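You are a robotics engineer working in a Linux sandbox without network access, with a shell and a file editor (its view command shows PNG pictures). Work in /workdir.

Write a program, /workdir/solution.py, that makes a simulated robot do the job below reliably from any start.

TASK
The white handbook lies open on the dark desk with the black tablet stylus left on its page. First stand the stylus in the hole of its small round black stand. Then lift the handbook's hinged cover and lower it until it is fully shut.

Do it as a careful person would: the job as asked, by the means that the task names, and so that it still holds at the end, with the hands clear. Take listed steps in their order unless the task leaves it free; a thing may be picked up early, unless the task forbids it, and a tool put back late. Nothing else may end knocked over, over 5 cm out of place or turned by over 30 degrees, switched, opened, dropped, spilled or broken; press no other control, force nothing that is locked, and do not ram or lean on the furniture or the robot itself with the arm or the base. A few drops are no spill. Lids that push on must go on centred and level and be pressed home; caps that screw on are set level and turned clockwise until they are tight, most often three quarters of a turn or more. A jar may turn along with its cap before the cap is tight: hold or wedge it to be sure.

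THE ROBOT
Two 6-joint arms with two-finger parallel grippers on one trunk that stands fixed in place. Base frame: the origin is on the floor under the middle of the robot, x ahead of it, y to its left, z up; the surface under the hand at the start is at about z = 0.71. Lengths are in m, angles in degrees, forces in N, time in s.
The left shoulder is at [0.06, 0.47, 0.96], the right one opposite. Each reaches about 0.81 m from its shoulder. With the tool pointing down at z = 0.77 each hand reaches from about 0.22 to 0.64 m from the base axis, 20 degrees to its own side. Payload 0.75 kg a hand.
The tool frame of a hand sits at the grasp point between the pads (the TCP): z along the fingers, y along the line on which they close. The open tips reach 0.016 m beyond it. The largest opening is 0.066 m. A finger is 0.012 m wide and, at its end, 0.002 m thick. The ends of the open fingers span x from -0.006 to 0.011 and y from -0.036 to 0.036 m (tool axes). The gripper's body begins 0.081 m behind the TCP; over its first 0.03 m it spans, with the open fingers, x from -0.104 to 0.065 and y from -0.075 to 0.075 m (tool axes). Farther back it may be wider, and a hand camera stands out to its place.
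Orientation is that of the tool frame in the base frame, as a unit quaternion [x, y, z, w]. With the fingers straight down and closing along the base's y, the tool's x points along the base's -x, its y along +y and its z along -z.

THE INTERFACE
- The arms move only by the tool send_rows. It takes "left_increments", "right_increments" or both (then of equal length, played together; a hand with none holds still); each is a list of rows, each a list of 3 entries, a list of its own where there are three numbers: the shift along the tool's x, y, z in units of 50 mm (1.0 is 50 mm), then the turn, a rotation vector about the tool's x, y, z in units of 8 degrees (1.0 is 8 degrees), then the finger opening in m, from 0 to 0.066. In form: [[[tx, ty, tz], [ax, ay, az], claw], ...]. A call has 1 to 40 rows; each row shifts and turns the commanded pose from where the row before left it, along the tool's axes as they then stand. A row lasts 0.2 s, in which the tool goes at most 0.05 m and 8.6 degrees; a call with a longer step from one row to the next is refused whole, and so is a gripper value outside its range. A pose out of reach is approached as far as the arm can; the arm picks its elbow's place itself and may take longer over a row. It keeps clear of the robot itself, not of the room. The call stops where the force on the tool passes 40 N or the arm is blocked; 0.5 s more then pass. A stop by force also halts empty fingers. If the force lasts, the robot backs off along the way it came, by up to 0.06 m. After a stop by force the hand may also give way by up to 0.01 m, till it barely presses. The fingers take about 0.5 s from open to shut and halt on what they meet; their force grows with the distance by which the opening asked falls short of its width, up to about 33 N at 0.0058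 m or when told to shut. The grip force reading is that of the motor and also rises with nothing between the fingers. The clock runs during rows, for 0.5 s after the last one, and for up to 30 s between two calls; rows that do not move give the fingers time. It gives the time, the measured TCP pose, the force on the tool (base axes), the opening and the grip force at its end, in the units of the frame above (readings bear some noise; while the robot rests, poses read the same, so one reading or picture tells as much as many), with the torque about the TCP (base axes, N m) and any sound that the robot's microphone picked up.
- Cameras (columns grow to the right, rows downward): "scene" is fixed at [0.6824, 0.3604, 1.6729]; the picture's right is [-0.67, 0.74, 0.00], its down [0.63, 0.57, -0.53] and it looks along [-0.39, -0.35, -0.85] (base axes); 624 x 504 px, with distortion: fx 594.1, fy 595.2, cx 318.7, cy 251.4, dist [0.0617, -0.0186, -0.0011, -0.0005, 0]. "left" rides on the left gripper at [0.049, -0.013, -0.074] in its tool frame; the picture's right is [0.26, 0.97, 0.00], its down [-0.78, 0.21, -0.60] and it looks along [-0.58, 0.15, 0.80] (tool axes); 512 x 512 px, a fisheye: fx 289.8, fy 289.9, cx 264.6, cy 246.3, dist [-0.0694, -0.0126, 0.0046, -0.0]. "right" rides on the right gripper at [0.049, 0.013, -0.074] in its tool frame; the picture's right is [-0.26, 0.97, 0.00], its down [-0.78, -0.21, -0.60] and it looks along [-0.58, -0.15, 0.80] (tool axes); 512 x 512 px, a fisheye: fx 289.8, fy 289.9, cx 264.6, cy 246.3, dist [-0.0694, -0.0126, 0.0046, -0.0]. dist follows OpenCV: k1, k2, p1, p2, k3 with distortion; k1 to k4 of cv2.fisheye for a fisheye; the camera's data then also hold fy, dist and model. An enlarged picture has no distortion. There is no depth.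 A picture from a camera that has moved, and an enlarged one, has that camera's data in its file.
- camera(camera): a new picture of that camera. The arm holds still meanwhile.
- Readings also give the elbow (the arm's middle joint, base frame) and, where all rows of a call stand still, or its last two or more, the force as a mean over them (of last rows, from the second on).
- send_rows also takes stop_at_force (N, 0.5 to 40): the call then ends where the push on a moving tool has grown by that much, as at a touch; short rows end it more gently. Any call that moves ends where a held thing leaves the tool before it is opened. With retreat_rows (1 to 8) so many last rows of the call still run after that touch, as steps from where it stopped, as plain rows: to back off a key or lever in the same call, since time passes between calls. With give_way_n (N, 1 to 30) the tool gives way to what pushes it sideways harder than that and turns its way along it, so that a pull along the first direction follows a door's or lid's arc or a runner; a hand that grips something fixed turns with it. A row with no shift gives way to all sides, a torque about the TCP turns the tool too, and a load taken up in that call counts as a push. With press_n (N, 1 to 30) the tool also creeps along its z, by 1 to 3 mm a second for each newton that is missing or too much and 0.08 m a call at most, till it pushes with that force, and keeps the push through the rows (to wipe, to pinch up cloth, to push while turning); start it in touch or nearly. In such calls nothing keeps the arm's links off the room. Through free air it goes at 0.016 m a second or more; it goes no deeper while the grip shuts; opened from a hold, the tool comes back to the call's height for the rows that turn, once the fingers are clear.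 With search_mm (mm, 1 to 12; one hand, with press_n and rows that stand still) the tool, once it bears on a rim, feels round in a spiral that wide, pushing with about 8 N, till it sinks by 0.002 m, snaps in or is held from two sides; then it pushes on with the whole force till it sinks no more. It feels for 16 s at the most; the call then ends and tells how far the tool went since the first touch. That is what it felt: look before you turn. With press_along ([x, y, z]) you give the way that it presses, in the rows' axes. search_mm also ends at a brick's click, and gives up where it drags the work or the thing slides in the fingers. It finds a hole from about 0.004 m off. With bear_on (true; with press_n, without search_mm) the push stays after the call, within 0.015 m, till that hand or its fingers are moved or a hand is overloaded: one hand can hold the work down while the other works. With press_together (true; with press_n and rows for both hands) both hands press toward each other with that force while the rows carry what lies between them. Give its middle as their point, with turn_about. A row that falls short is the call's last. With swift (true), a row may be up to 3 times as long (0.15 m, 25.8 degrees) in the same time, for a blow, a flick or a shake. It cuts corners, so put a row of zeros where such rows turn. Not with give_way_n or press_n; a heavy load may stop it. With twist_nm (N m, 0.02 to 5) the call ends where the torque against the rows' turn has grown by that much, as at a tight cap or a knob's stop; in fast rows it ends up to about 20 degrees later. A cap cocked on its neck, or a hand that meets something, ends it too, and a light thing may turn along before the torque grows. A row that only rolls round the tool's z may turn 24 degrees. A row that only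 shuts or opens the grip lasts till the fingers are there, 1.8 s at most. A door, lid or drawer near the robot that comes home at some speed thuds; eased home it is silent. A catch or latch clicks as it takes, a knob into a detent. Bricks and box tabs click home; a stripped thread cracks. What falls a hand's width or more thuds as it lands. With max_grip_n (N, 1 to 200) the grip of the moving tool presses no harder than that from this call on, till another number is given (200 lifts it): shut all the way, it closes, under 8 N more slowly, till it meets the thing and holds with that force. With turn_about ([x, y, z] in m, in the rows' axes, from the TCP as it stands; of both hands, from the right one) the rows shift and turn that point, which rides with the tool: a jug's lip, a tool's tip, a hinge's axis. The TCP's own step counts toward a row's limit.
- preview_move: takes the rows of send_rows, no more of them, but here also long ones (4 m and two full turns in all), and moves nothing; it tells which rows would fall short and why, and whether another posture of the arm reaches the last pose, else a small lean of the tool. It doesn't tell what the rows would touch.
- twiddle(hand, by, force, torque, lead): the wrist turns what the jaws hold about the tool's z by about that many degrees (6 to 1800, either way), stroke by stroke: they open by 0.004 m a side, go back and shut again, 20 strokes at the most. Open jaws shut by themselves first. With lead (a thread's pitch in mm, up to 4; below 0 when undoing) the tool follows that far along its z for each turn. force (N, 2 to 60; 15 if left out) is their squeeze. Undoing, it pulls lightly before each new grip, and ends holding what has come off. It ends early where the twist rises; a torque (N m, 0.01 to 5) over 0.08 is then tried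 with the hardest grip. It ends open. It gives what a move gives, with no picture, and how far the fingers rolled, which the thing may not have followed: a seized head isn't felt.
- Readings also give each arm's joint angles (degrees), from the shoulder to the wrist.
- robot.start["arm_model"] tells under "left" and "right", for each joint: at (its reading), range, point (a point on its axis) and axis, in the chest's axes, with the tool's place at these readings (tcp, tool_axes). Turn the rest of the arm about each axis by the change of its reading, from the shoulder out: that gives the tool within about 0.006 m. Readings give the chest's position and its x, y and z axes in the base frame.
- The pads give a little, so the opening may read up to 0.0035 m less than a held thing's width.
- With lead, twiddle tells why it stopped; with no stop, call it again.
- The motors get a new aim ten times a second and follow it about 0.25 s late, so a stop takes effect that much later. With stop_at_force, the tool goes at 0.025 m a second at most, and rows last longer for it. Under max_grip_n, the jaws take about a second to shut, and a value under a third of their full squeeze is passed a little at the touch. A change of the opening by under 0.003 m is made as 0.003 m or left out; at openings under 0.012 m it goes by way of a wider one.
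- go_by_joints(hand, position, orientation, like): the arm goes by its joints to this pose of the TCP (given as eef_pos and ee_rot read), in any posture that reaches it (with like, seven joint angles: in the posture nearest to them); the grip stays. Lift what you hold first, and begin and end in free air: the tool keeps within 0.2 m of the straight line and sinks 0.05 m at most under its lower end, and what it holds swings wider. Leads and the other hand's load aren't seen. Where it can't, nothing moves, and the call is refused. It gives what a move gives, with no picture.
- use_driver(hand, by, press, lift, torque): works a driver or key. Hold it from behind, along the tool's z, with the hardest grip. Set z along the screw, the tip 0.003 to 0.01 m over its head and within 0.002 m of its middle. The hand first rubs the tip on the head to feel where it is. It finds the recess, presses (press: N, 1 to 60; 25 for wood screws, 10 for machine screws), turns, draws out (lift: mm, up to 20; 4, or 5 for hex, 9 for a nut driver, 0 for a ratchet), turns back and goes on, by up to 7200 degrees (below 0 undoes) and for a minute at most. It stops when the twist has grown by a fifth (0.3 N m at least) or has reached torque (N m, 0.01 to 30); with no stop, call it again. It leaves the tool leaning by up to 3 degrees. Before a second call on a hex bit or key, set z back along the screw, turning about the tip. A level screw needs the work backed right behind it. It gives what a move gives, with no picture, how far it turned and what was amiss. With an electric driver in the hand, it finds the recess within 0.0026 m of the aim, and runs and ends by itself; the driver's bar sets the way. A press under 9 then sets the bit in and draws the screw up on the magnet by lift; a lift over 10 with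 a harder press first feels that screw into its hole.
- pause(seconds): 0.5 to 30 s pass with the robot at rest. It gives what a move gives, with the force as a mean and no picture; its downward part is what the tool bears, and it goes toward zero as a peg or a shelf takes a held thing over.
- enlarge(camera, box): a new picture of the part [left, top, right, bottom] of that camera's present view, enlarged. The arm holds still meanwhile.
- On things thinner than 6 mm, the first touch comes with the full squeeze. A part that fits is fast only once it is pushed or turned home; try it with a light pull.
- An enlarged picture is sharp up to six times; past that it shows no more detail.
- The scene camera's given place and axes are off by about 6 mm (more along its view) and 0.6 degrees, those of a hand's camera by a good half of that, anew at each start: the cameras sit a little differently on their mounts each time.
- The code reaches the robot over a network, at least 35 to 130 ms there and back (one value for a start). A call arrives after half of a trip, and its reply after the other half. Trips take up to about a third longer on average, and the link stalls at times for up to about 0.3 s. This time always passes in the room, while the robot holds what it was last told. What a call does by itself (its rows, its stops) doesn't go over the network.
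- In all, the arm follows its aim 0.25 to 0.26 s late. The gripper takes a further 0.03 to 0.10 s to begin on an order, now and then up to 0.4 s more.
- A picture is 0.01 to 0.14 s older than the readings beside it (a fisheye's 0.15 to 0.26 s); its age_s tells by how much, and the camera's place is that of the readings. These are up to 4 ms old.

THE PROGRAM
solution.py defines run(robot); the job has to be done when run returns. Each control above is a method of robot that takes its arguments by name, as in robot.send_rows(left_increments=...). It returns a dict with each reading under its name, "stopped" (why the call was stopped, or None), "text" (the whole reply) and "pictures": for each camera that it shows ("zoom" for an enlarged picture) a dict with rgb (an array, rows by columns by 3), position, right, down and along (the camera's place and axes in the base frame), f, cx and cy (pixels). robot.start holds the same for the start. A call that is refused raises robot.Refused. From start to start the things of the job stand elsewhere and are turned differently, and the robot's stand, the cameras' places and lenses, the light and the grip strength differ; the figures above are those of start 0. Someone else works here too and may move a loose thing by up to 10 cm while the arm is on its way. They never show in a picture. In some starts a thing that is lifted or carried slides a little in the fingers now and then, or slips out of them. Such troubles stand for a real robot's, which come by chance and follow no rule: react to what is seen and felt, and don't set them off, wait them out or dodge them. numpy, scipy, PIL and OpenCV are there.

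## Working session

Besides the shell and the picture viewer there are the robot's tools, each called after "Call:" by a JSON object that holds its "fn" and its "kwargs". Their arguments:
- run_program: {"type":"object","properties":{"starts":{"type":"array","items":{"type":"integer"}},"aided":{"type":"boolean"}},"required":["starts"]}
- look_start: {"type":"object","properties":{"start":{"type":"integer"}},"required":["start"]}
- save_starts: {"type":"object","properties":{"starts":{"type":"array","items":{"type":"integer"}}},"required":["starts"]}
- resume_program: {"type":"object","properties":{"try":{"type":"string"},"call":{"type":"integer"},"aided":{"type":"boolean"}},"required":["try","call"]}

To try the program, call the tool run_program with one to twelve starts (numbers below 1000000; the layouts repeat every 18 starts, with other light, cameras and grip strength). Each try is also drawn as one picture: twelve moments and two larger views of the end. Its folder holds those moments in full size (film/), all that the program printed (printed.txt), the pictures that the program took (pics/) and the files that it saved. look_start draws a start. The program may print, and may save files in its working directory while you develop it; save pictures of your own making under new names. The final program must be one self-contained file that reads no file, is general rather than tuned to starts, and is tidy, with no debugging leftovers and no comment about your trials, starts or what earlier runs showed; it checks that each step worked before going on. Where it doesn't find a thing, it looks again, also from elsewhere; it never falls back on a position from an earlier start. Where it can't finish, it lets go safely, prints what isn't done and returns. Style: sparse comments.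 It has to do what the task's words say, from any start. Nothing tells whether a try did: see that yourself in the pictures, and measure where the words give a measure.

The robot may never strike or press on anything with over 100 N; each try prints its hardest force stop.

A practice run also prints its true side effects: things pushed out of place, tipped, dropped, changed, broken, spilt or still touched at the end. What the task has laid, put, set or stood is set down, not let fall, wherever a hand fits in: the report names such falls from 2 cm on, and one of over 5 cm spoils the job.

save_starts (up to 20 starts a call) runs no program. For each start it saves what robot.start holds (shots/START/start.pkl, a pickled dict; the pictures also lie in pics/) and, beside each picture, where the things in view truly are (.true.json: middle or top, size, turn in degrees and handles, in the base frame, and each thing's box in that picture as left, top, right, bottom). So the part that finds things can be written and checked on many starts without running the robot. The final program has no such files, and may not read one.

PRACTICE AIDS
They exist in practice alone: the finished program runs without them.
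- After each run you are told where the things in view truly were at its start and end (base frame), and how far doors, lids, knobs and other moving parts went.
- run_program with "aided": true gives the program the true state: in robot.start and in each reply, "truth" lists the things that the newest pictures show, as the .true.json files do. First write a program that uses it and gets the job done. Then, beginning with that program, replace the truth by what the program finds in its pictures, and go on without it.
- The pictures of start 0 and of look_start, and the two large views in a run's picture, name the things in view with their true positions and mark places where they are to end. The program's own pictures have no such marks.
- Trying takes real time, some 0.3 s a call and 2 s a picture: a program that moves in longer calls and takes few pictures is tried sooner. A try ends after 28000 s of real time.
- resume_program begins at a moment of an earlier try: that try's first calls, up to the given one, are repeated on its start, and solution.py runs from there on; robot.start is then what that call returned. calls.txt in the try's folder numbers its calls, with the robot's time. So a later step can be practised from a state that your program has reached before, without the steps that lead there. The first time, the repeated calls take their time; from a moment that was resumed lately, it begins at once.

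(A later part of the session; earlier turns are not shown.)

```bash
cd /workdir && cat dev/build.sh && wc -l dev/main.py dev/dbg.py && sed -n 1,420p dev/main.py
```

```text
#!/bin/sh
cd /workdir/dev
if [ "$1" = final ]; then grep -v '#D$' main.py > ../solution.py; else cat main.py dbg.py $1 > ../solution.py; fi
python3 -m py_compile ../solution.py
 1174 dev/main.py
   36 dev/dbg.py
 1210 total
"""Stands the stylus in its stand, then shuts the handbook."""
import copy
import itertools
import pickle  #D

import cv2
import numpy as np
from scipy.optimize import least_squares
from scipy.spatial.transform import Rotation

X, Y, Z = np.eye(3)
DOWN = np.diag([-1.0, 1.0, -1.0])

DESK = 0.71
PAGE = DESK + 0.0135
BOOK_WIDTH, BOOK_LENGTH = 0.2, 0.22
HINGE = np.array([0, BOOK_LENGTH / 2, PAGE + 0.002])
COVER_OPEN = 170.0
STAND_TOP, HOLE_BOTTOM = DESK + 0.03, DESK + 0.0035
STYLUS_LENGTH, STYLUS_RADIUS = 0.153, 0.006
# Distances from the nib, and the radii there.
STYLUS_SHAPE = np.array([[0, 4, 5, 11, 15, 26, 32, 50, 70, 86, 87, 130, 145, 146, 151.5, 153],
                         [0.4, 0.7, 1.4, 4.5, 5.3, 5.4, 6.6, 6.2, 6.0, 5.9, 5.4, 5.4, 4.5, 3.3, 3.2, 1.7]]) / 1000
STATIONS = np.r_[5:14:1.5, 16:84:4, 91:144:5, 148, 150, 152.3] / 1000

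SIDES = ("left", "right")
OPEN = 0.066
PAD = np.array([0.006, 0, 0.0115])
FINGERTIP = np.array([0.005, OPEN / 2, 0.016])
GRIPPER_BOXES = np.array([[[-0.012, -0.045, -0.03], [0.02, 0.045, 0.016]],
                          [[-0.028, -0.058, -0.081], [0.028, 0.058, -0.03]],
                          [[-0.033, -0.075, -0.11], [0.033, 0.075, -0.081]],
                          [[0.033, -0.025, -0.095], [0.065, 0.025, -0.074]],
                          [[-0.104, -0.024, -0.145], [-0.03, 0.024, -0.105]],
                          [[-0.035, -0.04, -0.235], [0.035, 0.04, -0.11]]])
TRAVEL = 1.0


class Unfinished(Exception):
    pass


def norm(v):
    return np.linalg.norm(v, axis=-1)


def unit(v):
    return v / (norm(v)[..., None] + 1e-12)


def clipped(v, limit):
    return unit(v) * min(norm(v), limit)


def spin(vector):
    return cv2.Rodrigues(np.asarray(vector, float))[0]


def rot(axis, degrees):
    return spin(np.radians(degrees) * axis)


def turn_between(R0, R1):
    return Rotation.from_matrix(R1 @ R0.T).as_rotvec()


def bearing(v):
    return np.degrees(np.arctan2(v[1], v[0]))


def at_height(p, z):
    return np.array([p[0], p[1], z])


def grid(*axes):
    return np.array(list(itertools.product(*axes)), float)


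def steps(limit, step):
    return np.arange(-limit, limit + step / 2, step)


PLATFORM = np.concatenate([grid([0.178], steps(0.6, 0.015), [0.775, 0.795, 0.815, 0.835]),
                           grid([0.1, 0.125, 0.15], steps(0.6, 0.03), [0.835])])


# ---------------------------------------------------------------- pictures

class View:
    """A picture with its camera model; hidden pixels read as NaN."""

    def __init__(self, picture):
        self.rgb = picture["rgb"]  #D
        self.gray = cv2.GaussianBlur(picture["rgb"].astype(np.float32).mean(2), (0, 0), 0.8)
        self.p = np.array(picture["position"], float)
        axes = np.array([picture["right"], picture["down"], picture["along"]], float)
        self.R = Rotation.from_matrix(axes.T).as_matrix()
        self.f = np.array([picture["f"], picture.get("fy", picture["f"])])
        self.c = np.array([picture["cx"], picture["cy"]])
        self.fisheye = picture.get("model") == "fisheye"
        self.k = np.array(picture.get("dist", np.zeros(5)), float)

    def moved(self, x):
        view = copy.copy(self)
        view.p, view.R = self.p + x[:3], spin(x[3:6]) @ self.R
        return view

    def turned(self, seems, point):
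        """The view in which what seemed to lie at one place lies at another."""
        return self.moved(np.r_[0, 0, 0, np.cross(unit(seems - self.p), unit(point - self.p))])

    def project(self, points):
        q, k = (points - self.p) @ self.R, self.k
        if self.fisheye:
            r = np.hypot(q[..., 0], q[..., 1]) + 1e-12
            t = np.minimum(np.arctan2(r, q[..., 2]), 1.6)
            m = q[..., :2] * (t * np.polyval([k[3], k[2], k[1], k[0], 1], t * t) / r)[..., None]
        else:
            m = q[..., :2] / np.maximum(q[..., 2:], 1e-3)
            r2 = np.minimum((m * m).sum(-1, keepdims=True), 2.0)
            m = m * (np.polyval([k[4], k[1], k[0], 1], r2) + 2 * m @ k[[3, 2], None]) + r2 * k[[3, 2]]
        return m * self.f + self.c

    def pixels(self, length, point):
        return length * self.f[0] / norm(point - self.p)

    def box(self, points):
        """The part of the picture to enlarge so that the points are in it."""
        size, uv = np.array(self.gray.shape[::-1]), self.project(points)
        half = size / 2 * np.clip((np.ptp(uv, axis=0) / size).max(), 1 / 6, 0.9)
        middle = np.clip((uv.min(0) + uv.max(0)) / 2, half, size - half)
        return np.r_[middle - half, middle + half].astype(int).tolist()

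    def sample(self, uv):
        h, w = self.gray.shape
        u, v = uv[..., 0], uv[..., 1]
        inside = (u >= 0) & (v >= 0) & (u < w - 1) & (v < h - 1)
        u, v = np.where(inside, u, 0), np.where(inside, v, 0)
        i, j = v.astype(int), u.astype(int)
        a, b, g = v - i, u - j, self.gray
        value = (1 - a) * ((1 - b) * g[i, j] + b * g[i, j + 1]) + a * ((1 - b) * g[i + 1, j] + b * g[i + 1, j + 1])
        return np.where(inside, value, np.nan)

    def trace(self, outline):
        """Pixels of an outline and their normals toward the bright side."""
        point = outline[..., 0, :]
        uv = self.project(point)
        along = self.project(point + 1e-4 * outline[..., 1, :]) - uv
        bright = self.project(point + 1e-4 * outline[..., 2, :]) - uv
        normal = unit(along[..., ::-1] * [1, -1])
        return uv, normal * np.sign((normal * bright).sum(-1, keepdims=True))

    def contrast(self, uv, normal, gap):
        return np.log((self.sample(uv + gap * normal) + 10) / (self.sample(uv - gap * normal) + 10))

    def score(self, outline, gap, cap):
        """From -1 to 1: how well the picture is dark on the outline's one side and bright on its other."""
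        return np.nan_to_num(np.clip(self.contrast(*self.trace(outline), gap), -cap, cap)).mean(-1) / cap

    def edges(self, outline, reach, least):
        """The strongest dark-to-bright step within reach pixels of each outline point."""
        uv, normal = self.trace(outline)
        offsets = steps(reach + 1.5, 0.5)
        profile = self.sample(uv[:, None] + offsets[:, None] * normal[:, None])
        rise = np.nan_to_num(profile[:, 4:] - profile[:, :-4])
        best = 1 + (rise * np.exp(-0.3 * (offsets[2:-2] / reach) ** 2))[:, 1:-1].argmax(1)
        a, b, c = (rise[np.arange(len(uv)), best + i] for i in (-1, 0, 1))
        shift = offsets[2 + best] + 0.25 * np.clip((c - a) / np.maximum(2 * b - a - c, 1e-6), -1, 1)
        found = uv + shift[:, None] * normal
        return found, normal, (b >= a) & (b >= c) & (self.contrast(found, normal, 2.0) > least)


def fit(model, x, sigma, reaches, least):
    """Fits model(x) -> [(view, outline)] to the pictures' edges under a prior of zero mean.

    Returns x and, for each outline, which of its points lie on an edge.
    """
    x, sigma = np.array(x, float), np.array(sigma, float)
    for reach in reaches:
        hits = [view.edges(outline, reach, least) for view, outline in model(x)]
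        usable = np.concatenate([hit[2] for hit in hits])

        def misses(x):
            return np.concatenate([((view.project(outline[:, 0]) - found) * normal).sum(1)
                                   for (view, outline), (found, normal, _) in zip(model(x), hits)])

        miss = misses(x)
        slopes = np.stack([(misses(x + 0.01 * d) - miss) / 0.01 for d in np.diag(sigma)], 1)
        step, scale = np.zeros(len(x)), max(reach / 4, 0.7)
        for _ in range(6):
            weight = usable / (1 + ((miss + slopes @ step) / (1.5 * scale)) ** 2) ** 2 / (1.5 * scale) ** 2
            step = -np.linalg.solve(slopes.T @ (slopes * weight[:, None]) + np.eye(len(x)),
                                    slopes.T @ (weight * miss) + x / sigma)
        x = x + step * sigma
    seen = np.split(usable & (np.abs(misses(x)) < 1.3), np.cumsum([len(hit[2]) for hit in hits])[:-1])
    draw(model(x), seen)  #D
    return x, seen


# An outline has one row for each point: the point, the way along the edge, the way to its bright side.

def edge(a, b, bright, n):
    a, b = np.asarray(a, float), np.asarray(b, float)
    points = a + ((np.arange(n) + 1) / (n + 1))[:, None] * (b - a)
    return np.stack([points, np.tile(b - a, (n, 1)), np.tile(bright, (n, 1))], 1)


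def circle(radius, height, bright, angles):
    out = np.stack([np.cos(angles), np.sin(angles), 0 * angles], 1)
    return np.stack([radius * out + height * Z, np.cross(Z, out), bright * out], 1)


def shifted(outline, shifts):
    return outline + np.asarray(shifts)[..., None, None, :] * [[1], [0], [0]]


def finger_outline(opening):
    corners = np.array([[0.0157, 0.0128, -0.014], [0.0093, 0.0001, 0.016],
                        [-0.0003, -0.0002, 0.016], [-0.0108, 0.0025, -0.014]]) + opening / 2 * Y
    one = np.concatenate([edge(corners[0], corners[1], X + Z, 14), edge(corners[1], corners[2], -Y, 4),
                          edge(corners[2], corners[3], -Y, 14)])
    return np.concatenate([one, one * [1, -1, 1]])


def hide_gripper(view, opening):
    """Blanks the fingers and the lens's rim; the view is in the tool frame."""
    finger = np.array([[0.0095, 0, 0.016], [-0.001, 0, 0.016], [0.026, 0.024, -0.05], [0.026, 0.005, -0.05],
                       [-0.027, 0.005, -0.058], [-0.027, 0.025, -0.058], [0.028, 0.026, -0.075],
                       [0.028, 0.005, -0.075], [-0.027, 0.005, -0.08], [-0.027, 0.025, -0.08]]) + opening / 2 * Y
    mask = np.zeros(view.gray.shape, np.uint8)
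    t = np.linspace(0, 1, 9)[:, None, None, None]
    for side in (1, -1):
        points = (t * finger + (1 - t) * finger[:, None]).reshape(-1, 3) * [1, side, 1]
        if not view.fisheye:
            points = points[(points - view.p) @ view.R[:, 2] > 0.01]
        cv2.fillConvexPoly(mask, cv2.convexHull(view.project(points).astype(np.int32)), 1)
    mask = cv2.dilate(mask, np.ones((7, 7), np.uint8)) > 0
    if view.fisheye:
        v, u = np.indices(mask.shape)
        mask |= np.hypot(u - view.c[0], v - view.c[1]) > 0.96 * view.f[0]
    view.gray = np.where(mask, np.nan, view.gray)


def peaks(scores, count, radius):
    scores = scores.copy()
    for _ in range(count):
        i, j = np.unravel_index(scores.argmax(), scores.shape)
        yield i, j
        scores[max(i - radius, 0):i + radius + 1, max(j - radius, 0):j + radius + 1] = -9


# ---------------------------------------------------------------- the things

class Book:
    """The handbook's frame: the middle of its page block, with the hinge along x on the +y side."""

    def __init__(self, x, y, yaw):
        self.pose, self.p, self.R = np.array([x, y, yaw]), np.array([x, y, 0]), rot(Z, yaw)

    def point(self, local):
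        return self.p + self.R @ local

    def placed(self, outline):
        return shifted(outline @ self.R.T, self.p)

    def page(self, n=24):
        w, h = BOOK_WIDTH / 2 - 0.0005, BOOK_LENGTH / 2
        return self.placed(np.concatenate([edge([-w, -h, PAGE], [w, -h, PAGE], Y, n),
                                           edge([-w, -h, PAGE], [-w, h, PAGE], X, n),
                                           edge([w, -h, PAGE], [w, h, PAGE], -X, n)]))

    def cover(self, angle=COVER_OPEN, n=24):
        w, out = BOOK_WIDTH / 2 * X, rot(X, -angle) @ -Y
        end = HINGE + BOOK_LENGTH * out
        return self.placed(np.concatenate([edge(HINGE - w, end - w, X, n), edge(HINGE + w, end + w, -X, n),
                                           edge(end - w, end + w, -out, n)]))

    def spine(self, n=24):
        return self.placed(edge(HINGE - BOOK_WIDTH / 2 * X, HINGE + BOOK_WIDTH / 2 * X, -Y, n))

    def outline(self, n=24):
        return np.concatenate([self.page(n), self.cover(COVER_OPEN, n)])

    def top(self, point):
        """The height of what lies under a point."""
        x, y, _ = self.R.T @ (point - self.p)
        if abs(x) > BOOK_WIDTH / 2 or not -BOOK_LENGTH / 2 < y < 1.5 * BOOK_LENGTH:
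            return DESK
        return PAGE if y < HINGE[1] else HINGE[2] - (y - HINGE[1]) * np.tan(np.radians(COVER_OPEN))


def search_book(view, around, reach):
    shifts = around + grid(steps(reach, 0.01), steps(reach, 0.01), [0])
    gap = view.pixels(0.012, at_height(around, PAGE))
    trials = [(yaw, view.score(shifted(Book(0, 0, yaw).outline(8), shifts), gap, 0.8)) for yaw in steps(40, 5)]
    yaw, scores = max(trials, key=lambda trial: trial[1].max())
    return np.r_[shifts[scores.argmax(), :2], yaw]


class Stylus:
    """The nib's place and the direction from it to the back end."""

    def __init__(self, nib, axis):
        self.nib, self.axis = nib, unit(axis)
        self.middle = self.point(STYLUS_LENGTH / 2)

    def point(self, s):
        return self.nib + np.multiply.outer(s, self.axis)

    def moved(self, x, about=STYLUS_LENGTH / 2):
        axis = spin(x[3:6]) @ self.axis
        return Stylus(self.point(about) + x[:3] - about * axis, axis)

    def carried(self, p, R):
        return Stylus(p + R @ self.nib, R @ self.axis)

    def seen_from(self, p, R):
        return self.carried(-R.T @ p, R.T)

    def flipped(self):
        return Stylus(self.point(STYLUS_LENGTH), -self.axis)

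    def outline(self, view, stations=STATIONS):
        s = stations[:, None]
        radius = np.interp(s, *STYLUS_SHAPE)
        slope = (np.interp(s + 3e-4, *STYLUS_SHAPE) - np.interp(s - 3e-4, *STYLUS_SHAPE)) / 6e-4
        centre = self.point(stations)
        sight = view.p - centre
        height = sight @ self.axis[:, None]
        toward = sight - height * self.axis
        cos = np.clip((radius + slope * height) / norm(toward)[:, None], -0.99, 0.99)
        sides = []
        for sign in (1, -1):
            out = cos * unit(toward) + sign * np.sqrt(1 - cos ** 2) * np.cross(self.axis, unit(toward))
            normal = out - slope * self.axis
            sides.append(np.stack([centre + radius * out, np.cross(normal, unit(sight)), normal], 1))
        return np.concatenate(sides)


def stylus_candidates(view, book, count=4):
    """Long dark streaks on the desk or the book, best first."""
    cell = 0.002
    xs, ys = book.p[0] + np.arange(-0.2, 0.2, cell), book.p[1] + np.arange(-0.5, 0.36, cell)
    plane = np.stack(np.broadcast_arrays(xs[:, None], ys, PAGE + STYLUS_RADIUS), -1)
    shade = np.log(view.sample(view.project(plane)) + 10).astype(np.float32)
    yaws, scores = np.arange(0, 180, 4), []
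    for yaw in yaws:
        d = rot(Z, yaw)[:2, 0]
        side = np.round(0.011 / cell * np.array([-d[1], d[0]])).astype(int)
        ridge = np.minimum(np.roll(shade, side, (0, 1)), np.roll(shade, -side, (0, 1))) - shade
        ridge = np.nan_to_num(np.clip(ridge, -0.3, 0.3) + 0.1 * np.clip(ridge, 0, 1))
        line = np.zeros((75, 75), np.float32)
        line[tuple(np.round(37 + np.outer(d, steps(35, 0.5))).astype(int))] = 1
        scores.append(cv2.filter2D(ridge, -1, line / line.sum(), borderType=cv2.BORDER_CONSTANT))
    scores = np.array(scores)
    for i, j in peaks(scores.max(0), count, 15):
        sight = plane[i, j] - view.p
        middle = view.p + sight * (book.top(plane[i, j]) + STYLUS_RADIUS - view.p[2]) / sight[2]
        axis = rot(Z, yaws[scores[:, i, j].argmax()]) @ X
        yield Stylus(middle - STYLUS_LENGTH / 2 * axis, axis)


def lying_sigma(stylus, book):
    """How far a lying stylus may be from a guess: little in height where it lies flat."""
    flat = book.top(stylus.middle) == PAGE or all(book.top(p) == DESK for p in stylus.point(np.r_[0, 0.04, 0.11, 0.153]))
    return [0.01, 0.01, 0.0004, 0.008, 0.008, 0.1] if flat else [0.01, 0.01, 0.005, 0.08, 0.08, 0.1]


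def align_stylus(view, guess, normal, along, across, degrees, stations=STATIONS, about=STYLUS_LENGTH / 2):
    """The shift and turn of a stylus, in the plane with that normal, that match the picture best."""
    shifts = grid(steps(along, 0.002), steps(across, 0.001)) @ [guess.axis, unit(np.cross(normal, guess.axis))]
    gap, cap = np.clip(view.pixels(0.0015, guess.middle), 2, 7), 0.8 if normal @ Z > 0.9 else 0.4
    trials = []
    for turn in np.radians(steps(degrees, 1))[:, None] * normal:
        outline = guess.moved(np.r_[0, 0, 0, turn], about).outline(view, stations)
        trials.append((turn, view.score(shifted(outline, shifts), gap, cap) - 30 * norm(shifts) ** 2))
    turn, scores = max(trials, key=lambda trial: trial[1].max())
    return np.r_[shifts[scores.argmax()], turn]


def fit_lying(view, guess, book):
    """The lying stylus near a guess, whichever way it points, and the share of its outline that shows."""
    results = []
    for trial in (guess, guess.flipped()):
        trial = trial.moved(align_stylus(view, trial, Z, 0.02, 0.008, 4))
        x, (seen,) = fit(lambda x: [(view, trial.moved(x).outline(view))], np.zeros(6),
                         lying_sigma(trial, book), (6, 4, 3, 2, 2), 0.1)
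        results.append((trial.moved(x), seen.mean()))
    print('   lying', [(r.middle * 1e3, round(bearing(-r.axis)), round(s, 2)) for r, s in results])  #D
    return max(results, key=lambda result: result[1])


def stand_outline(view, centre):
    """The hole (first 24 points), the bright rim and the foot."""
    around = np.linspace(0, 2 * np.pi, 24, endpoint=False)
    front = np.radians(bearing(view.p - centre)) + np.linspace(-1.5, 1.5, 16)
    return shifted(np.concatenate([circle(0.006, STAND_TOP - 0.0066, 1, around), circle(0.0194, STAND_TOP, 1, around),
                                   circle(0.021, STAND_TOP, -1, around), circle(0.0216, DESK, 1, front)]),
                   centre - DESK * Z)


def stand_scores(view, centre, shifts):
    outline, mm = stand_outline(view, centre), view.pixels(0.001, centre)
    return (view.score(shifted(outline[:24:2], shifts), 2.5 * mm, 0.7)
            + view.score(shifted(outline[1:24:2], shifts), max(0.8 * mm, 1), 0.7) / 2
            + view.score(shifted(outline[72::2], shifts), 3 * mm, 0.4)
            + view.score(shifted(outline[24:72:2], shifts), max(0.8 * mm, 1), 0.25))


def stand_candidates(view, book, count=4):
    xs, ys = np.arange(-0.2, 0.2, 0.0025), np.arange(-0.48, -0.1, 0.0025)
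    middle = at_height(book.p, DESK) + [0, -0.27, 0]
    shifts = grid(xs, ys + 0.27, [0])
    scores = stand_scores(view, middle, shifts).reshape(len(xs), len(ys))
    return [middle + shifts[i * len(ys) + j] for i, j in peaks(scores, count, 8)]


def fit_stand(view, guess, reach):
    """Where the stand appears near a guess, or None."""
    shifts = grid(steps(reach, 0.001), steps(reach, 0.001), [0])
```

```bash
cd /workdir && sed -n 420,800p dev/main.py
```

```text
    shifts = grid(steps(reach, 0.001), steps(reach, 0.001), [0])
    guess = guess + shifts[stand_scores(view, guess, shifts).argmax()]
    x, (seen,) = fit(lambda x: [(view, stand_outline(view, guess + x))], np.zeros(3),
                     [0.005, 0.005, 0.001], (5, 4, 3, 2, 2), 0.08)
    hole = view.score(stand_outline(view, guess + x)[:24], view.pixels(0.002, guess), 0.5)
    print('   stand', (guess + x) * 1e3, 'hole', round(hole, 2), seen[:24].sum(), seen[24:72].sum(), seen[72:].sum())  #D
    return guess + x if hole > 0.5 and seen[:24].sum() >= 11 and seen.sum() >= 30 else None


def centred_on_stand(view, stand, reach):
    """The view, turned so that the stand appears at its place, or None."""
    shifts = grid(steps(reach, 0.0012), steps(reach, 0.0012)) @ view.R.T[:2]
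    seems = stand + shifts[stand_scores(view, stand, shifts).argmax()]
    view = view.turned(seems, stand)
    seems = fit_stand(view, stand, 0.002)
    return None if seems is None else view.turned(seems, stand)


def fit_upright(view, guess, stations, reach, lean):
    """How a stylus near an upright guess appears in one view, and at which stations its sides show."""
    toward, about = unit(np.cross(guess.axis, np.cross(view.p - guess.nib, guess.axis))), stations.mean()
    start = guess.moved(align_stylus(view, guess, toward, reach, reach, lean, stations, about), about)
    x, (seen,) = fit(lambda x: [(view, start.moved(x, about).outline(view, stations))], np.zeros(6),
                     [0.003, 0.003, 0.003, 0.02, 0.02, 0.02], (5, 4, 3, 2, 2), 0.08)
    print('   upright', (start.moved(x, about).nib - guess.nib) * 1e3, round(seen.mean(), 2), seen.reshape(2, -1)[:, :6].sum(), seen.reshape(2, -1)[:, -3:].sum())  #D
    return start.moved(x, about), seen.reshape(2, -1)


def triangulate(guess, sightings):
    """The stylus near a guess that agrees with two sightings (eye, how it appears, whether its nib shows), or None."""
    normals = [unit(np.cross(seen.axis, seen.nib - eye)) for eye, seen, _ in sightings]

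    def misses(x):
        stylus, rows = guess.moved(x, 0.03), [x / [0.008, 0.008, 0.008, 0.1, 0.1, 0.1]]
        for (eye, seen, nib_shows), normal in zip(sightings, normals):
            rows.append((stylus.point(np.array([0.01, 0.05])) - eye) @ normal / 0.0005)
            rows.append([nib_shows * (stylus.nib - eye) @ unit(np.cross(normal, seen.nib - eye)) / 0.001])
        return np.concatenate(rows)

    result = least_squares(misses, np.zeros(6), x_scale=0.01)
    print('   triangulate', result.x[:3] * 1e3, np.degrees(result.x[3:]), result.fun[6:], round(norm(np.cross(*normals)), 2))  #D
    if norm(np.cross(*normals)) > 0.3 and any(nib for *_, nib in sightings) and np.abs(result.fun[6:]).max() < 3:
        return guess.moved(result.x, 0.03)
    return None


# ---------------------------------------------------------------- the robot

def posture(side, p, R):
    """The room that the joints have left at a pose (degrees, below 0 if out of reach), the wrist and the elbow."""
    shoulder = np.array([0.06, 0.47 if side == "left" else -0.47, 0.96])
    upper, fore = 0.3059, 0.3
    wrist = p - 0.2 * R[:, 2]
    reach = min(norm(wrist - shoulder), upper + fore - 1e-4)
    out = unit((wrist - shoulder) * [1, 1, 0])
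    across = np.cross(Z, out)
    lift = (np.arccos(unit(wrist - shoulder)[2])
            - np.arccos((upper ** 2 + reach ** 2 - fore ** 2) / (2 * upper * reach)))
    elbow = shoulder + upper * (np.sin(lift) * out + np.cos(lift) * Z)
    forearm = unit(wrist - elbow)
    bend = np.degrees(np.arccos(np.clip(forearm @ unit(elbow - shoulder), -1, 1)))
    pitch_axis = unit(np.cross(forearm, R[:, 2]))
    pitch = np.degrees(np.arccos(np.clip(forearm @ R[:, 2], -1, 1)))
    rolls = np.degrees([np.arctan2(np.cross(across, pitch_axis) @ forearm, across @ pitch_axis),
                        np.arctan2(np.cross(pitch_axis, R[:, 1]) @ R[:, 2], pitch_axis @ R[:, 1])])
    room = min(81 - np.degrees(lift), bend - 12, 166 - bend, pitch - 5, 126 - pitch, 175 - np.abs(rolls).max())
    return room, wrist, elbow


def clearance(side, p, R, points):
    """The least distance from the points to the gripper and the forearm."""
    local = ((points - p) @ R)[:, None]
    gripper = norm(np.maximum(np.maximum(GRIPPER_BOXES[:, 0] - local, local - GRIPPER_BOXES[:, 1]), 0)).min()
    _, wrist, elbow = posture(side, p, R)
    t = np.clip((points - wrist) @ (elbow - wrist) / norm(elbow - wrist) ** 2, 0, 1)
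    return min(gripper, norm(points - wrist - t[:, None] * (elbow - wrist)).min() - 0.035)


def gripper_corners(p, R):
    return p + np.concatenate([grid(*box.T) for box in GRIPPER_BOXES]) @ R.T


def tilted(yaw, pitch=0.0, roll=0.0):
    return rot(Z, yaw) @ rot(X, roll) @ rot(Y, pitch) @ DOWN


def plumb(R, direction, goal):
    """R after the smallest turn that takes a direction to a goal."""
    return spin(unit(np.cross(direction, goal)) * np.arccos(np.clip(direction @ goal, -1, 1))) @ R


def line(a, b, spacing=0.01):
    return np.linspace(a, b, int(norm(b - a) / spacing) + 2)


class Link:
    """The robot's controls, its latest readings and the poses that the arms were last told."""

    def __init__(self, robot):
        self.robot, self.readings = robot, dict(robot.start)
        self.commands = {side: self.pose(side) for side in SIDES}

    def pose(self, side):
        return (np.array(self.readings[side + "_eef_pos"], float),
                Rotation.from_quat(self.readings[side + "_ee_rot"]).as_matrix())

    def call(self, control, **arguments):
        reply = getattr(self.robot, control)(**arguments)
        heard(reply, self.readings, arguments)  #D
        self.readings.update(reply)
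        if reply["stopped"]:
            self.commands = {side: self.pose(side) for side in SIDES}
        return reply

    def picture(self, camera):
        return self.call("camera", camera=camera)["pictures"][camera]

    def enlarged(self, camera, box):
        return self.call("enlarge", camera=camera, box=box)["pictures"]["zoom"]


class SceneCamera:
    def __init__(self, link):
        self.link, self.correction, self.last = link, np.zeros(6), None
        self.doubt = [0.005] * 3 + [0.007] * 3

    def correct(self, x):
        """Takes over a correction of its pose, for good: the things are placed by this camera."""
        self.correction, self.doubt = self.correction + x[:6], [1e-5] * 6
        self.last = self.last.moved(x)

    def look(self):
        self.last = View(self.link.picture("scene")).moved(self.correction)
        return self.last

    def zoom(self, points):
        return View(self.link.enlarged("scene", self.last.box(points))).moved(self.correction)


class Arm:
    """One arm and its camera. Its pose is the motors' reading plus the correction that the camera last gave."""

    doubt = [0.003] * 3 + [0.03] * 3

    def __init__(self, link, side):
        self.link, self.side = link, side
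        self.sign = 1 if side == "left" else -1
        self.error, self.mount = np.zeros(6), np.zeros(6)
        self.opening, self.last = OPEN, None

    @property
    def read_p(self):
        return self.link.pose(self.side)[0]

    @property
    def read_R(self):
        return self.link.pose(self.side)[1]

    @property
    def width(self):
        return self.link.readings[self.side + "_grip_width"]

    @property
    def p(self):
        return self.read_p + self.error[:3]

    @property
    def R(self):
        return spin(self.error[3:]) @ self.read_R

    def send(self, rows):
        """False if the robot stopped on the way."""
        return not any(self.link.call("send_rows", **{self.side + "_increments": rows[i:i + 40]})["stopped"]
                       for i in range(0, len(rows), 40))

    def still(self, count):
        return [[[0, 0, 0], [0, 0, 0], self.opening]] * count

    def grip(self, opening):
        self.opening = opening
        return self.send(self.still(4))

    def follow(self, poses, step=0.025):
        """Moves through poses. The command keeps the lead that it has over the soft joints."""
        rows, (p, R) = [], self.link.commands[self.side]
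        lead = clipped(p - self.read_p, 0.035) - self.error[:3]
        lean = spin(clipped(turn_between(self.read_R, R), 0.07)) @ spin(-self.error[3:])
        for goal_p, goal_R in poses:
            shift, turn = goal_p + lead - p, R.T @ turn_between(R, lean @ goal_R)
            n = int(max(norm(shift) / step, norm(turn) / min(6 * step, 0.12))) + 1
            for _ in range(n):
                rows.append([(R.T @ shift / n / 0.05).tolist(), (np.degrees(turn) / n / 8).tolist(), self.opening])
                R = R @ spin(turn / n)
            p = p + shift
        self.link.commands[self.side] = p, R
        return self.send(rows + self.still(1))

    def go(self, p, R, step=0.025):
        return self.follow([(p, R)], step)

    def reach(self, p, R, within, step=0.012, from_above=False):
        """Repeats a move until the joints have got there; from above, so that a descent can follow."""
        for i in range(12):
            hop = [(p + 0.03 * Z, R)] if from_above and self.p[2] < p[2] - within / 2 else []
            if not self.follow(hop + [(p, R)], step):
                return False
            if norm(p - self.p) < within and norm(turn_between(self.R, R)) < 12 * within:
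                break
        print('   reach', self.side, i + 1, (p - self.p) * 1e3) if i > 5 else None  #D
        return norm(p - self.p) < within + 0.006

    def sink(self, p, R):
        """Goes down to p in short steps. False if the hand comes to rest on something above it."""
        pushed = 0.0
        while self.p[2] > p[2] + 0.0005:
            z, step = self.p[2], np.clip(self.p[2] - p[2], 0.001, 0.0025)
            if not self.go(at_height(self.p + clipped((p - self.p) * [1, 1, 0], 0.0012), z - step), R):
                return False
            pushed = pushed + step - (z - self.p[2]) if z - self.p[2] < 0.4 * step else 0.0
            if pushed > 0.0045:
                return False
        return True

    def rise(self, z):
        for _ in range(2):
            if self.p[2] < z - 0.03:
                self.go(at_height(self.p, z), self.R, 0.015)

    def home(self, z=TRAVEL):
        return np.array([0.33, 0.25 * self.sign, z])

    def travel(self, p, R, z=TRAVEL):
        """Goes to a pose at the height z, by way of the place where the wrist is free to roll."""
        self.rise(z)
        z = max(z, p[2])
        middle = -45 * self.sign
        yaws = [(bearing(plumb(Q, Q[:, 2], -Z)[:, 1]) - 90 - middle + 180) % 360 - 180 + middle for Q in (self.R, R)]
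        via = [(self.home(z), tilted(yaw)) for yaw in np.linspace(*yaws, 4)] if abs(yaws[1] - yaws[0]) > 50 else []
        return self.follow(via + [(at_height(p, z), R)]) and (p[2] == z or self.go(p, R, 0.02))

    def park(self):
        if norm(self.p - self.home(1.05)) > 0.04 or norm(turn_between(self.R, DOWN)) > 0.2:
            self.travel(self.home(1.05), DOWN)

    def holds(self):
        return self.opening == 0 and 0.006 < self.width < 0.014

    def let_go(self):
        """Eases off what the fingers may bear on, opens them and rises."""
        self.go(self.p + 0.006 * Z, self.R)
        self.grip(0.034)
        self.rise(0.88)

    def tool_view(self, picture):
        view = View(picture)
        view.p, view.R = self.read_R.T @ (view.p - self.read_p), self.read_R.T @ view.R
        return view

    def view(self, picture):
        view = self.tool_view(picture).moved(self.mount)
        hide_gripper(view, self.width)
        view.p, view.R = self.p + self.R @ view.p, self.R @ view.R
        return view

    def look(self):
        self.last = self.view(self.link.picture(self.side))
        return self.last

    def zoom(self, points):
        return self.view(self.link.enlarged(self.side, self.last.box(points)))

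    def calibrate(self):
        """Finds how the camera sits on its mount from the fingers' outlines against the paper."""
        view, fingers = self.tool_view(self.link.picture(self.side)), finger_outline(self.width)
        shifts = grid(steps(0.008, 0.002), steps(0.008, 0.002), steps(0.012, 0.004))
        shift = shifts[view.score(shifted(fingers, -shifts), 4, 0.5).argmax()]
        mount, (seen,) = fit(lambda x: [(view.moved(x), fingers)], np.r_[shift, 0, 0, 0],
                             [0.004] * 3 + [0.002] * 3, (6, 4, 2, 2), 0.1)
        print('   mount', self.side, mount[:3] * 1e3, seen.sum())  #D
        if seen.mean() > 0.6:
            self.mount = mount
        return seen.mean() > 0.6

    def correct(self, x):
        """Takes over a correction of the last view's pose."""
        p = self.last.p + x[:3] + spin(x[3:6]) @ (self.p - self.last.p)
        self.error = np.r_[p - self.read_p, turn_between(self.read_R, spin(x[3:6]) @ self.R)]
        self.last = self.last.moved(x)

    def localise(self, book, span=4):
        """Corrects the hand's pose by the book's outline."""
        view, outline = self.look(), book.outline()
        turns = np.radians(grid(*[steps(span, 2)] * 3))
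        trials = np.einsum("nij,mki->nmkj", Rotation.from_rotvec(turns).as_matrix(), shifted(outline[::2], -view.p))
        turn = turns[(view.score(shifted(trials, view.p), 8, 0.7) - 0.3 * norm(turns) ** 2).argmax()]
        x, (seen,) = fit(lambda x: [(view.moved(x), outline)], np.r_[0, 0, 0, turn],
                         [0.006] * 3 + [0.08] * 3, (16, 12, 8, 5, 3, 2), 0.2)
        good = (seen.reshape(6, -1).sum(1) >= 5).sum() >= 2 and seen.sum() >= 24 and norm(x[:3]) < 0.025
        if good:
            self.correct(x)
        print('   localise', self.side, x[:3] * 1e3, np.degrees(x[3:]), seen.reshape(6, -1).sum(1), 'err', self.error[:3] * 1e3, np.degrees(self.error[3:]), '' if good else 'BAD')  #D
        return good


# ---------------------------------------------------------------- plans

def grasp_pose(stylus, s, tilt, depth=0.004):
    """The pose with the pads at s from the nib and the fingertips' lowest corner depth under the axis."""
    R = tilted(bearing(-stylus.axis), np.degrees(np.arcsin(stylus.axis[2])) - tilt)
    lowest = min(R[2] @ [x, 0, 0.016] for x in (0, 0.0095))
    return at_height(stylus.point(s) - R @ PAD, stylus.point(s)[2] - depth - lowest), R


def upright_pose(held, nib, R):
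    """The pose near R that holds the stylus upright with its nib at a point."""
    R = plumb(R, R @ held.axis, Z)
    return nib - R @ held.nib, R


def plan_grasp(side, places, to_stand):
    """The place along the stylus and the tool's tilt toward the nib that suit all the places, or None."""
    options = []
    for s, tilt in grid(np.arange(0.045, 0.116, 0.01), np.arange(0, 41, 5)):
        poses = [grasp_pose(stylus, s, tilt) for stylus in places]
        # How high the gripper would pass over the desk with the stylus in its stand.
        height = HOLE_BOTTOM - DESK + ((gripper_corners(*poses[0]) - places[0].nib) @ places[0].axis).min()
        if to_stand and height < 0.025:
            continue
        room = min(posture(side, p + z * Z, R)[0] for p, R in poses for z in (0, 0.06))
        gap = min(clearance(side, p + z * Z, R, PLATFORM) for p, R in poses for z in (0, 0.03, 0.06))
        if room > 5 and gap > 0.012:
            options.append((min(room, 14) / 4 + min(gap, 0.028) * 200 + to_stand * min(height, 0.05) * 80
                            - 30 * abs(s - 0.075) - abs(tilt - 35) / 40, s, tilt))
    return max(options)[1:] if options else None


def plan_insertion(held, stand):
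    """The right hand's orientation over the stand, or None."""
    options = []
    for yaw in range(-120, 61, 10):
        poses = [upright_pose(held, at_height(stand, z), tilted(yaw, 55)) for z in (HOLE_BOTTOM, STAND_TOP + 0.04)]
        room = min(posture("right", *pose)[0] for pose in poses)
        gap = min(clearance("right", p - back * R[:, 2], R, PLATFORM) for p, R in poses for back in (0, 0.06))
        if room > 3 and gap > 0.012 and gripper_corners(*poses[0])[:, 2].min() > DESK + 0.015:
            options.append((min(room, 15) / 5 + min(gap, 0.035) * 150 - abs(yaw + 85) / 80, yaw))
    return tilted(max(options)[1], 55) if options else None


def plan_watch(stand, book, right_pose, scene):
    """Poses of the left hand that see the stand from other sides than the scene camera, best first."""
    nib, other, options = at_height(stand, STAND_TOP + 0.03), gripper_corners(*right_pose), []
    for x, y, z in grid(steps(0.14, 0.07), [-0.04, 0, 0.05, 0.1], [0.9, 0.96, 1.02]):
        p = book.point([x, y, z])
        slant = np.degrees(np.arctan2(norm((p - nib)[:2]) + 0.07, z + 0.04 - nib[2]))
        R = tilted(bearing(nib - p), -np.clip(slant - 40, 0, 30))
        eye = p + R @ [0.049, -0.013, -0.074]
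        if (posture("left", p, R)[0] > 10 and clearance("left", p, R, PLATFORM) > 0.04
                and clearance("left", p, R, other) > 0.08 and clearance("right", *right_pose, line(nib, eye)[3:]) > 0.01):
            sight = unit(eye - nib)
            worth = (min(np.arccos(unit(at_height(eye - nib, 0)) @ unit(at_height(scene - nib, 0))), 0.9)
                     + 2 * min(sight[2], 0.72) - 0.5 * norm(eye - nib) - (clearance("left", p, R, line(nib, scene)) < 0.03))
            options.append((worth, p, R, sight))
    chosen = []
    for _, p, R, sight in sorted(options, key=lambda option: -option[0]):
        if all(sight @ former[2] < np.cos(0.25) for former in chosen):
            chosen.append((p, R, sight))
    return [pose[:2] for pose in chosen[:4]]


LOOKOUTS = {"right": [(-0.03, -0.05, DOWN), (-0.02, -0.28, DOWN)],
            "left": [(-0.08, 0.05, tilted(-85, -10)), (0.05, 0.1, tilted(-100, -12)), (-0.03, 0.1, DOWN)]}
# The cover's angle and the distance from the hinge at which a fingertip bears it.
LIFT = [(178, 0.195)] + [(angle, 0.192) for angle in range(171, 86, -7)]
WAIT = (72, 0.198)
LOWER = ([(angle, 0.197) for angle in range(66, 9, -7)]
         + [(6, 0.197), (3.5, 0.2), (2, 0.205), (1, 0.211), (0.4, 0.216), (0.2, 0.222), (0.2, 0.23), (0.4, 0.24)])


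def bearing_pose(book, side, x, yaw, angle, radius):
    """The pose of an open hand whose lower fingertip lies at this place on the cover's way."""
    sign, roll = (1, -55) if side == "left" else (-1, 48)
```

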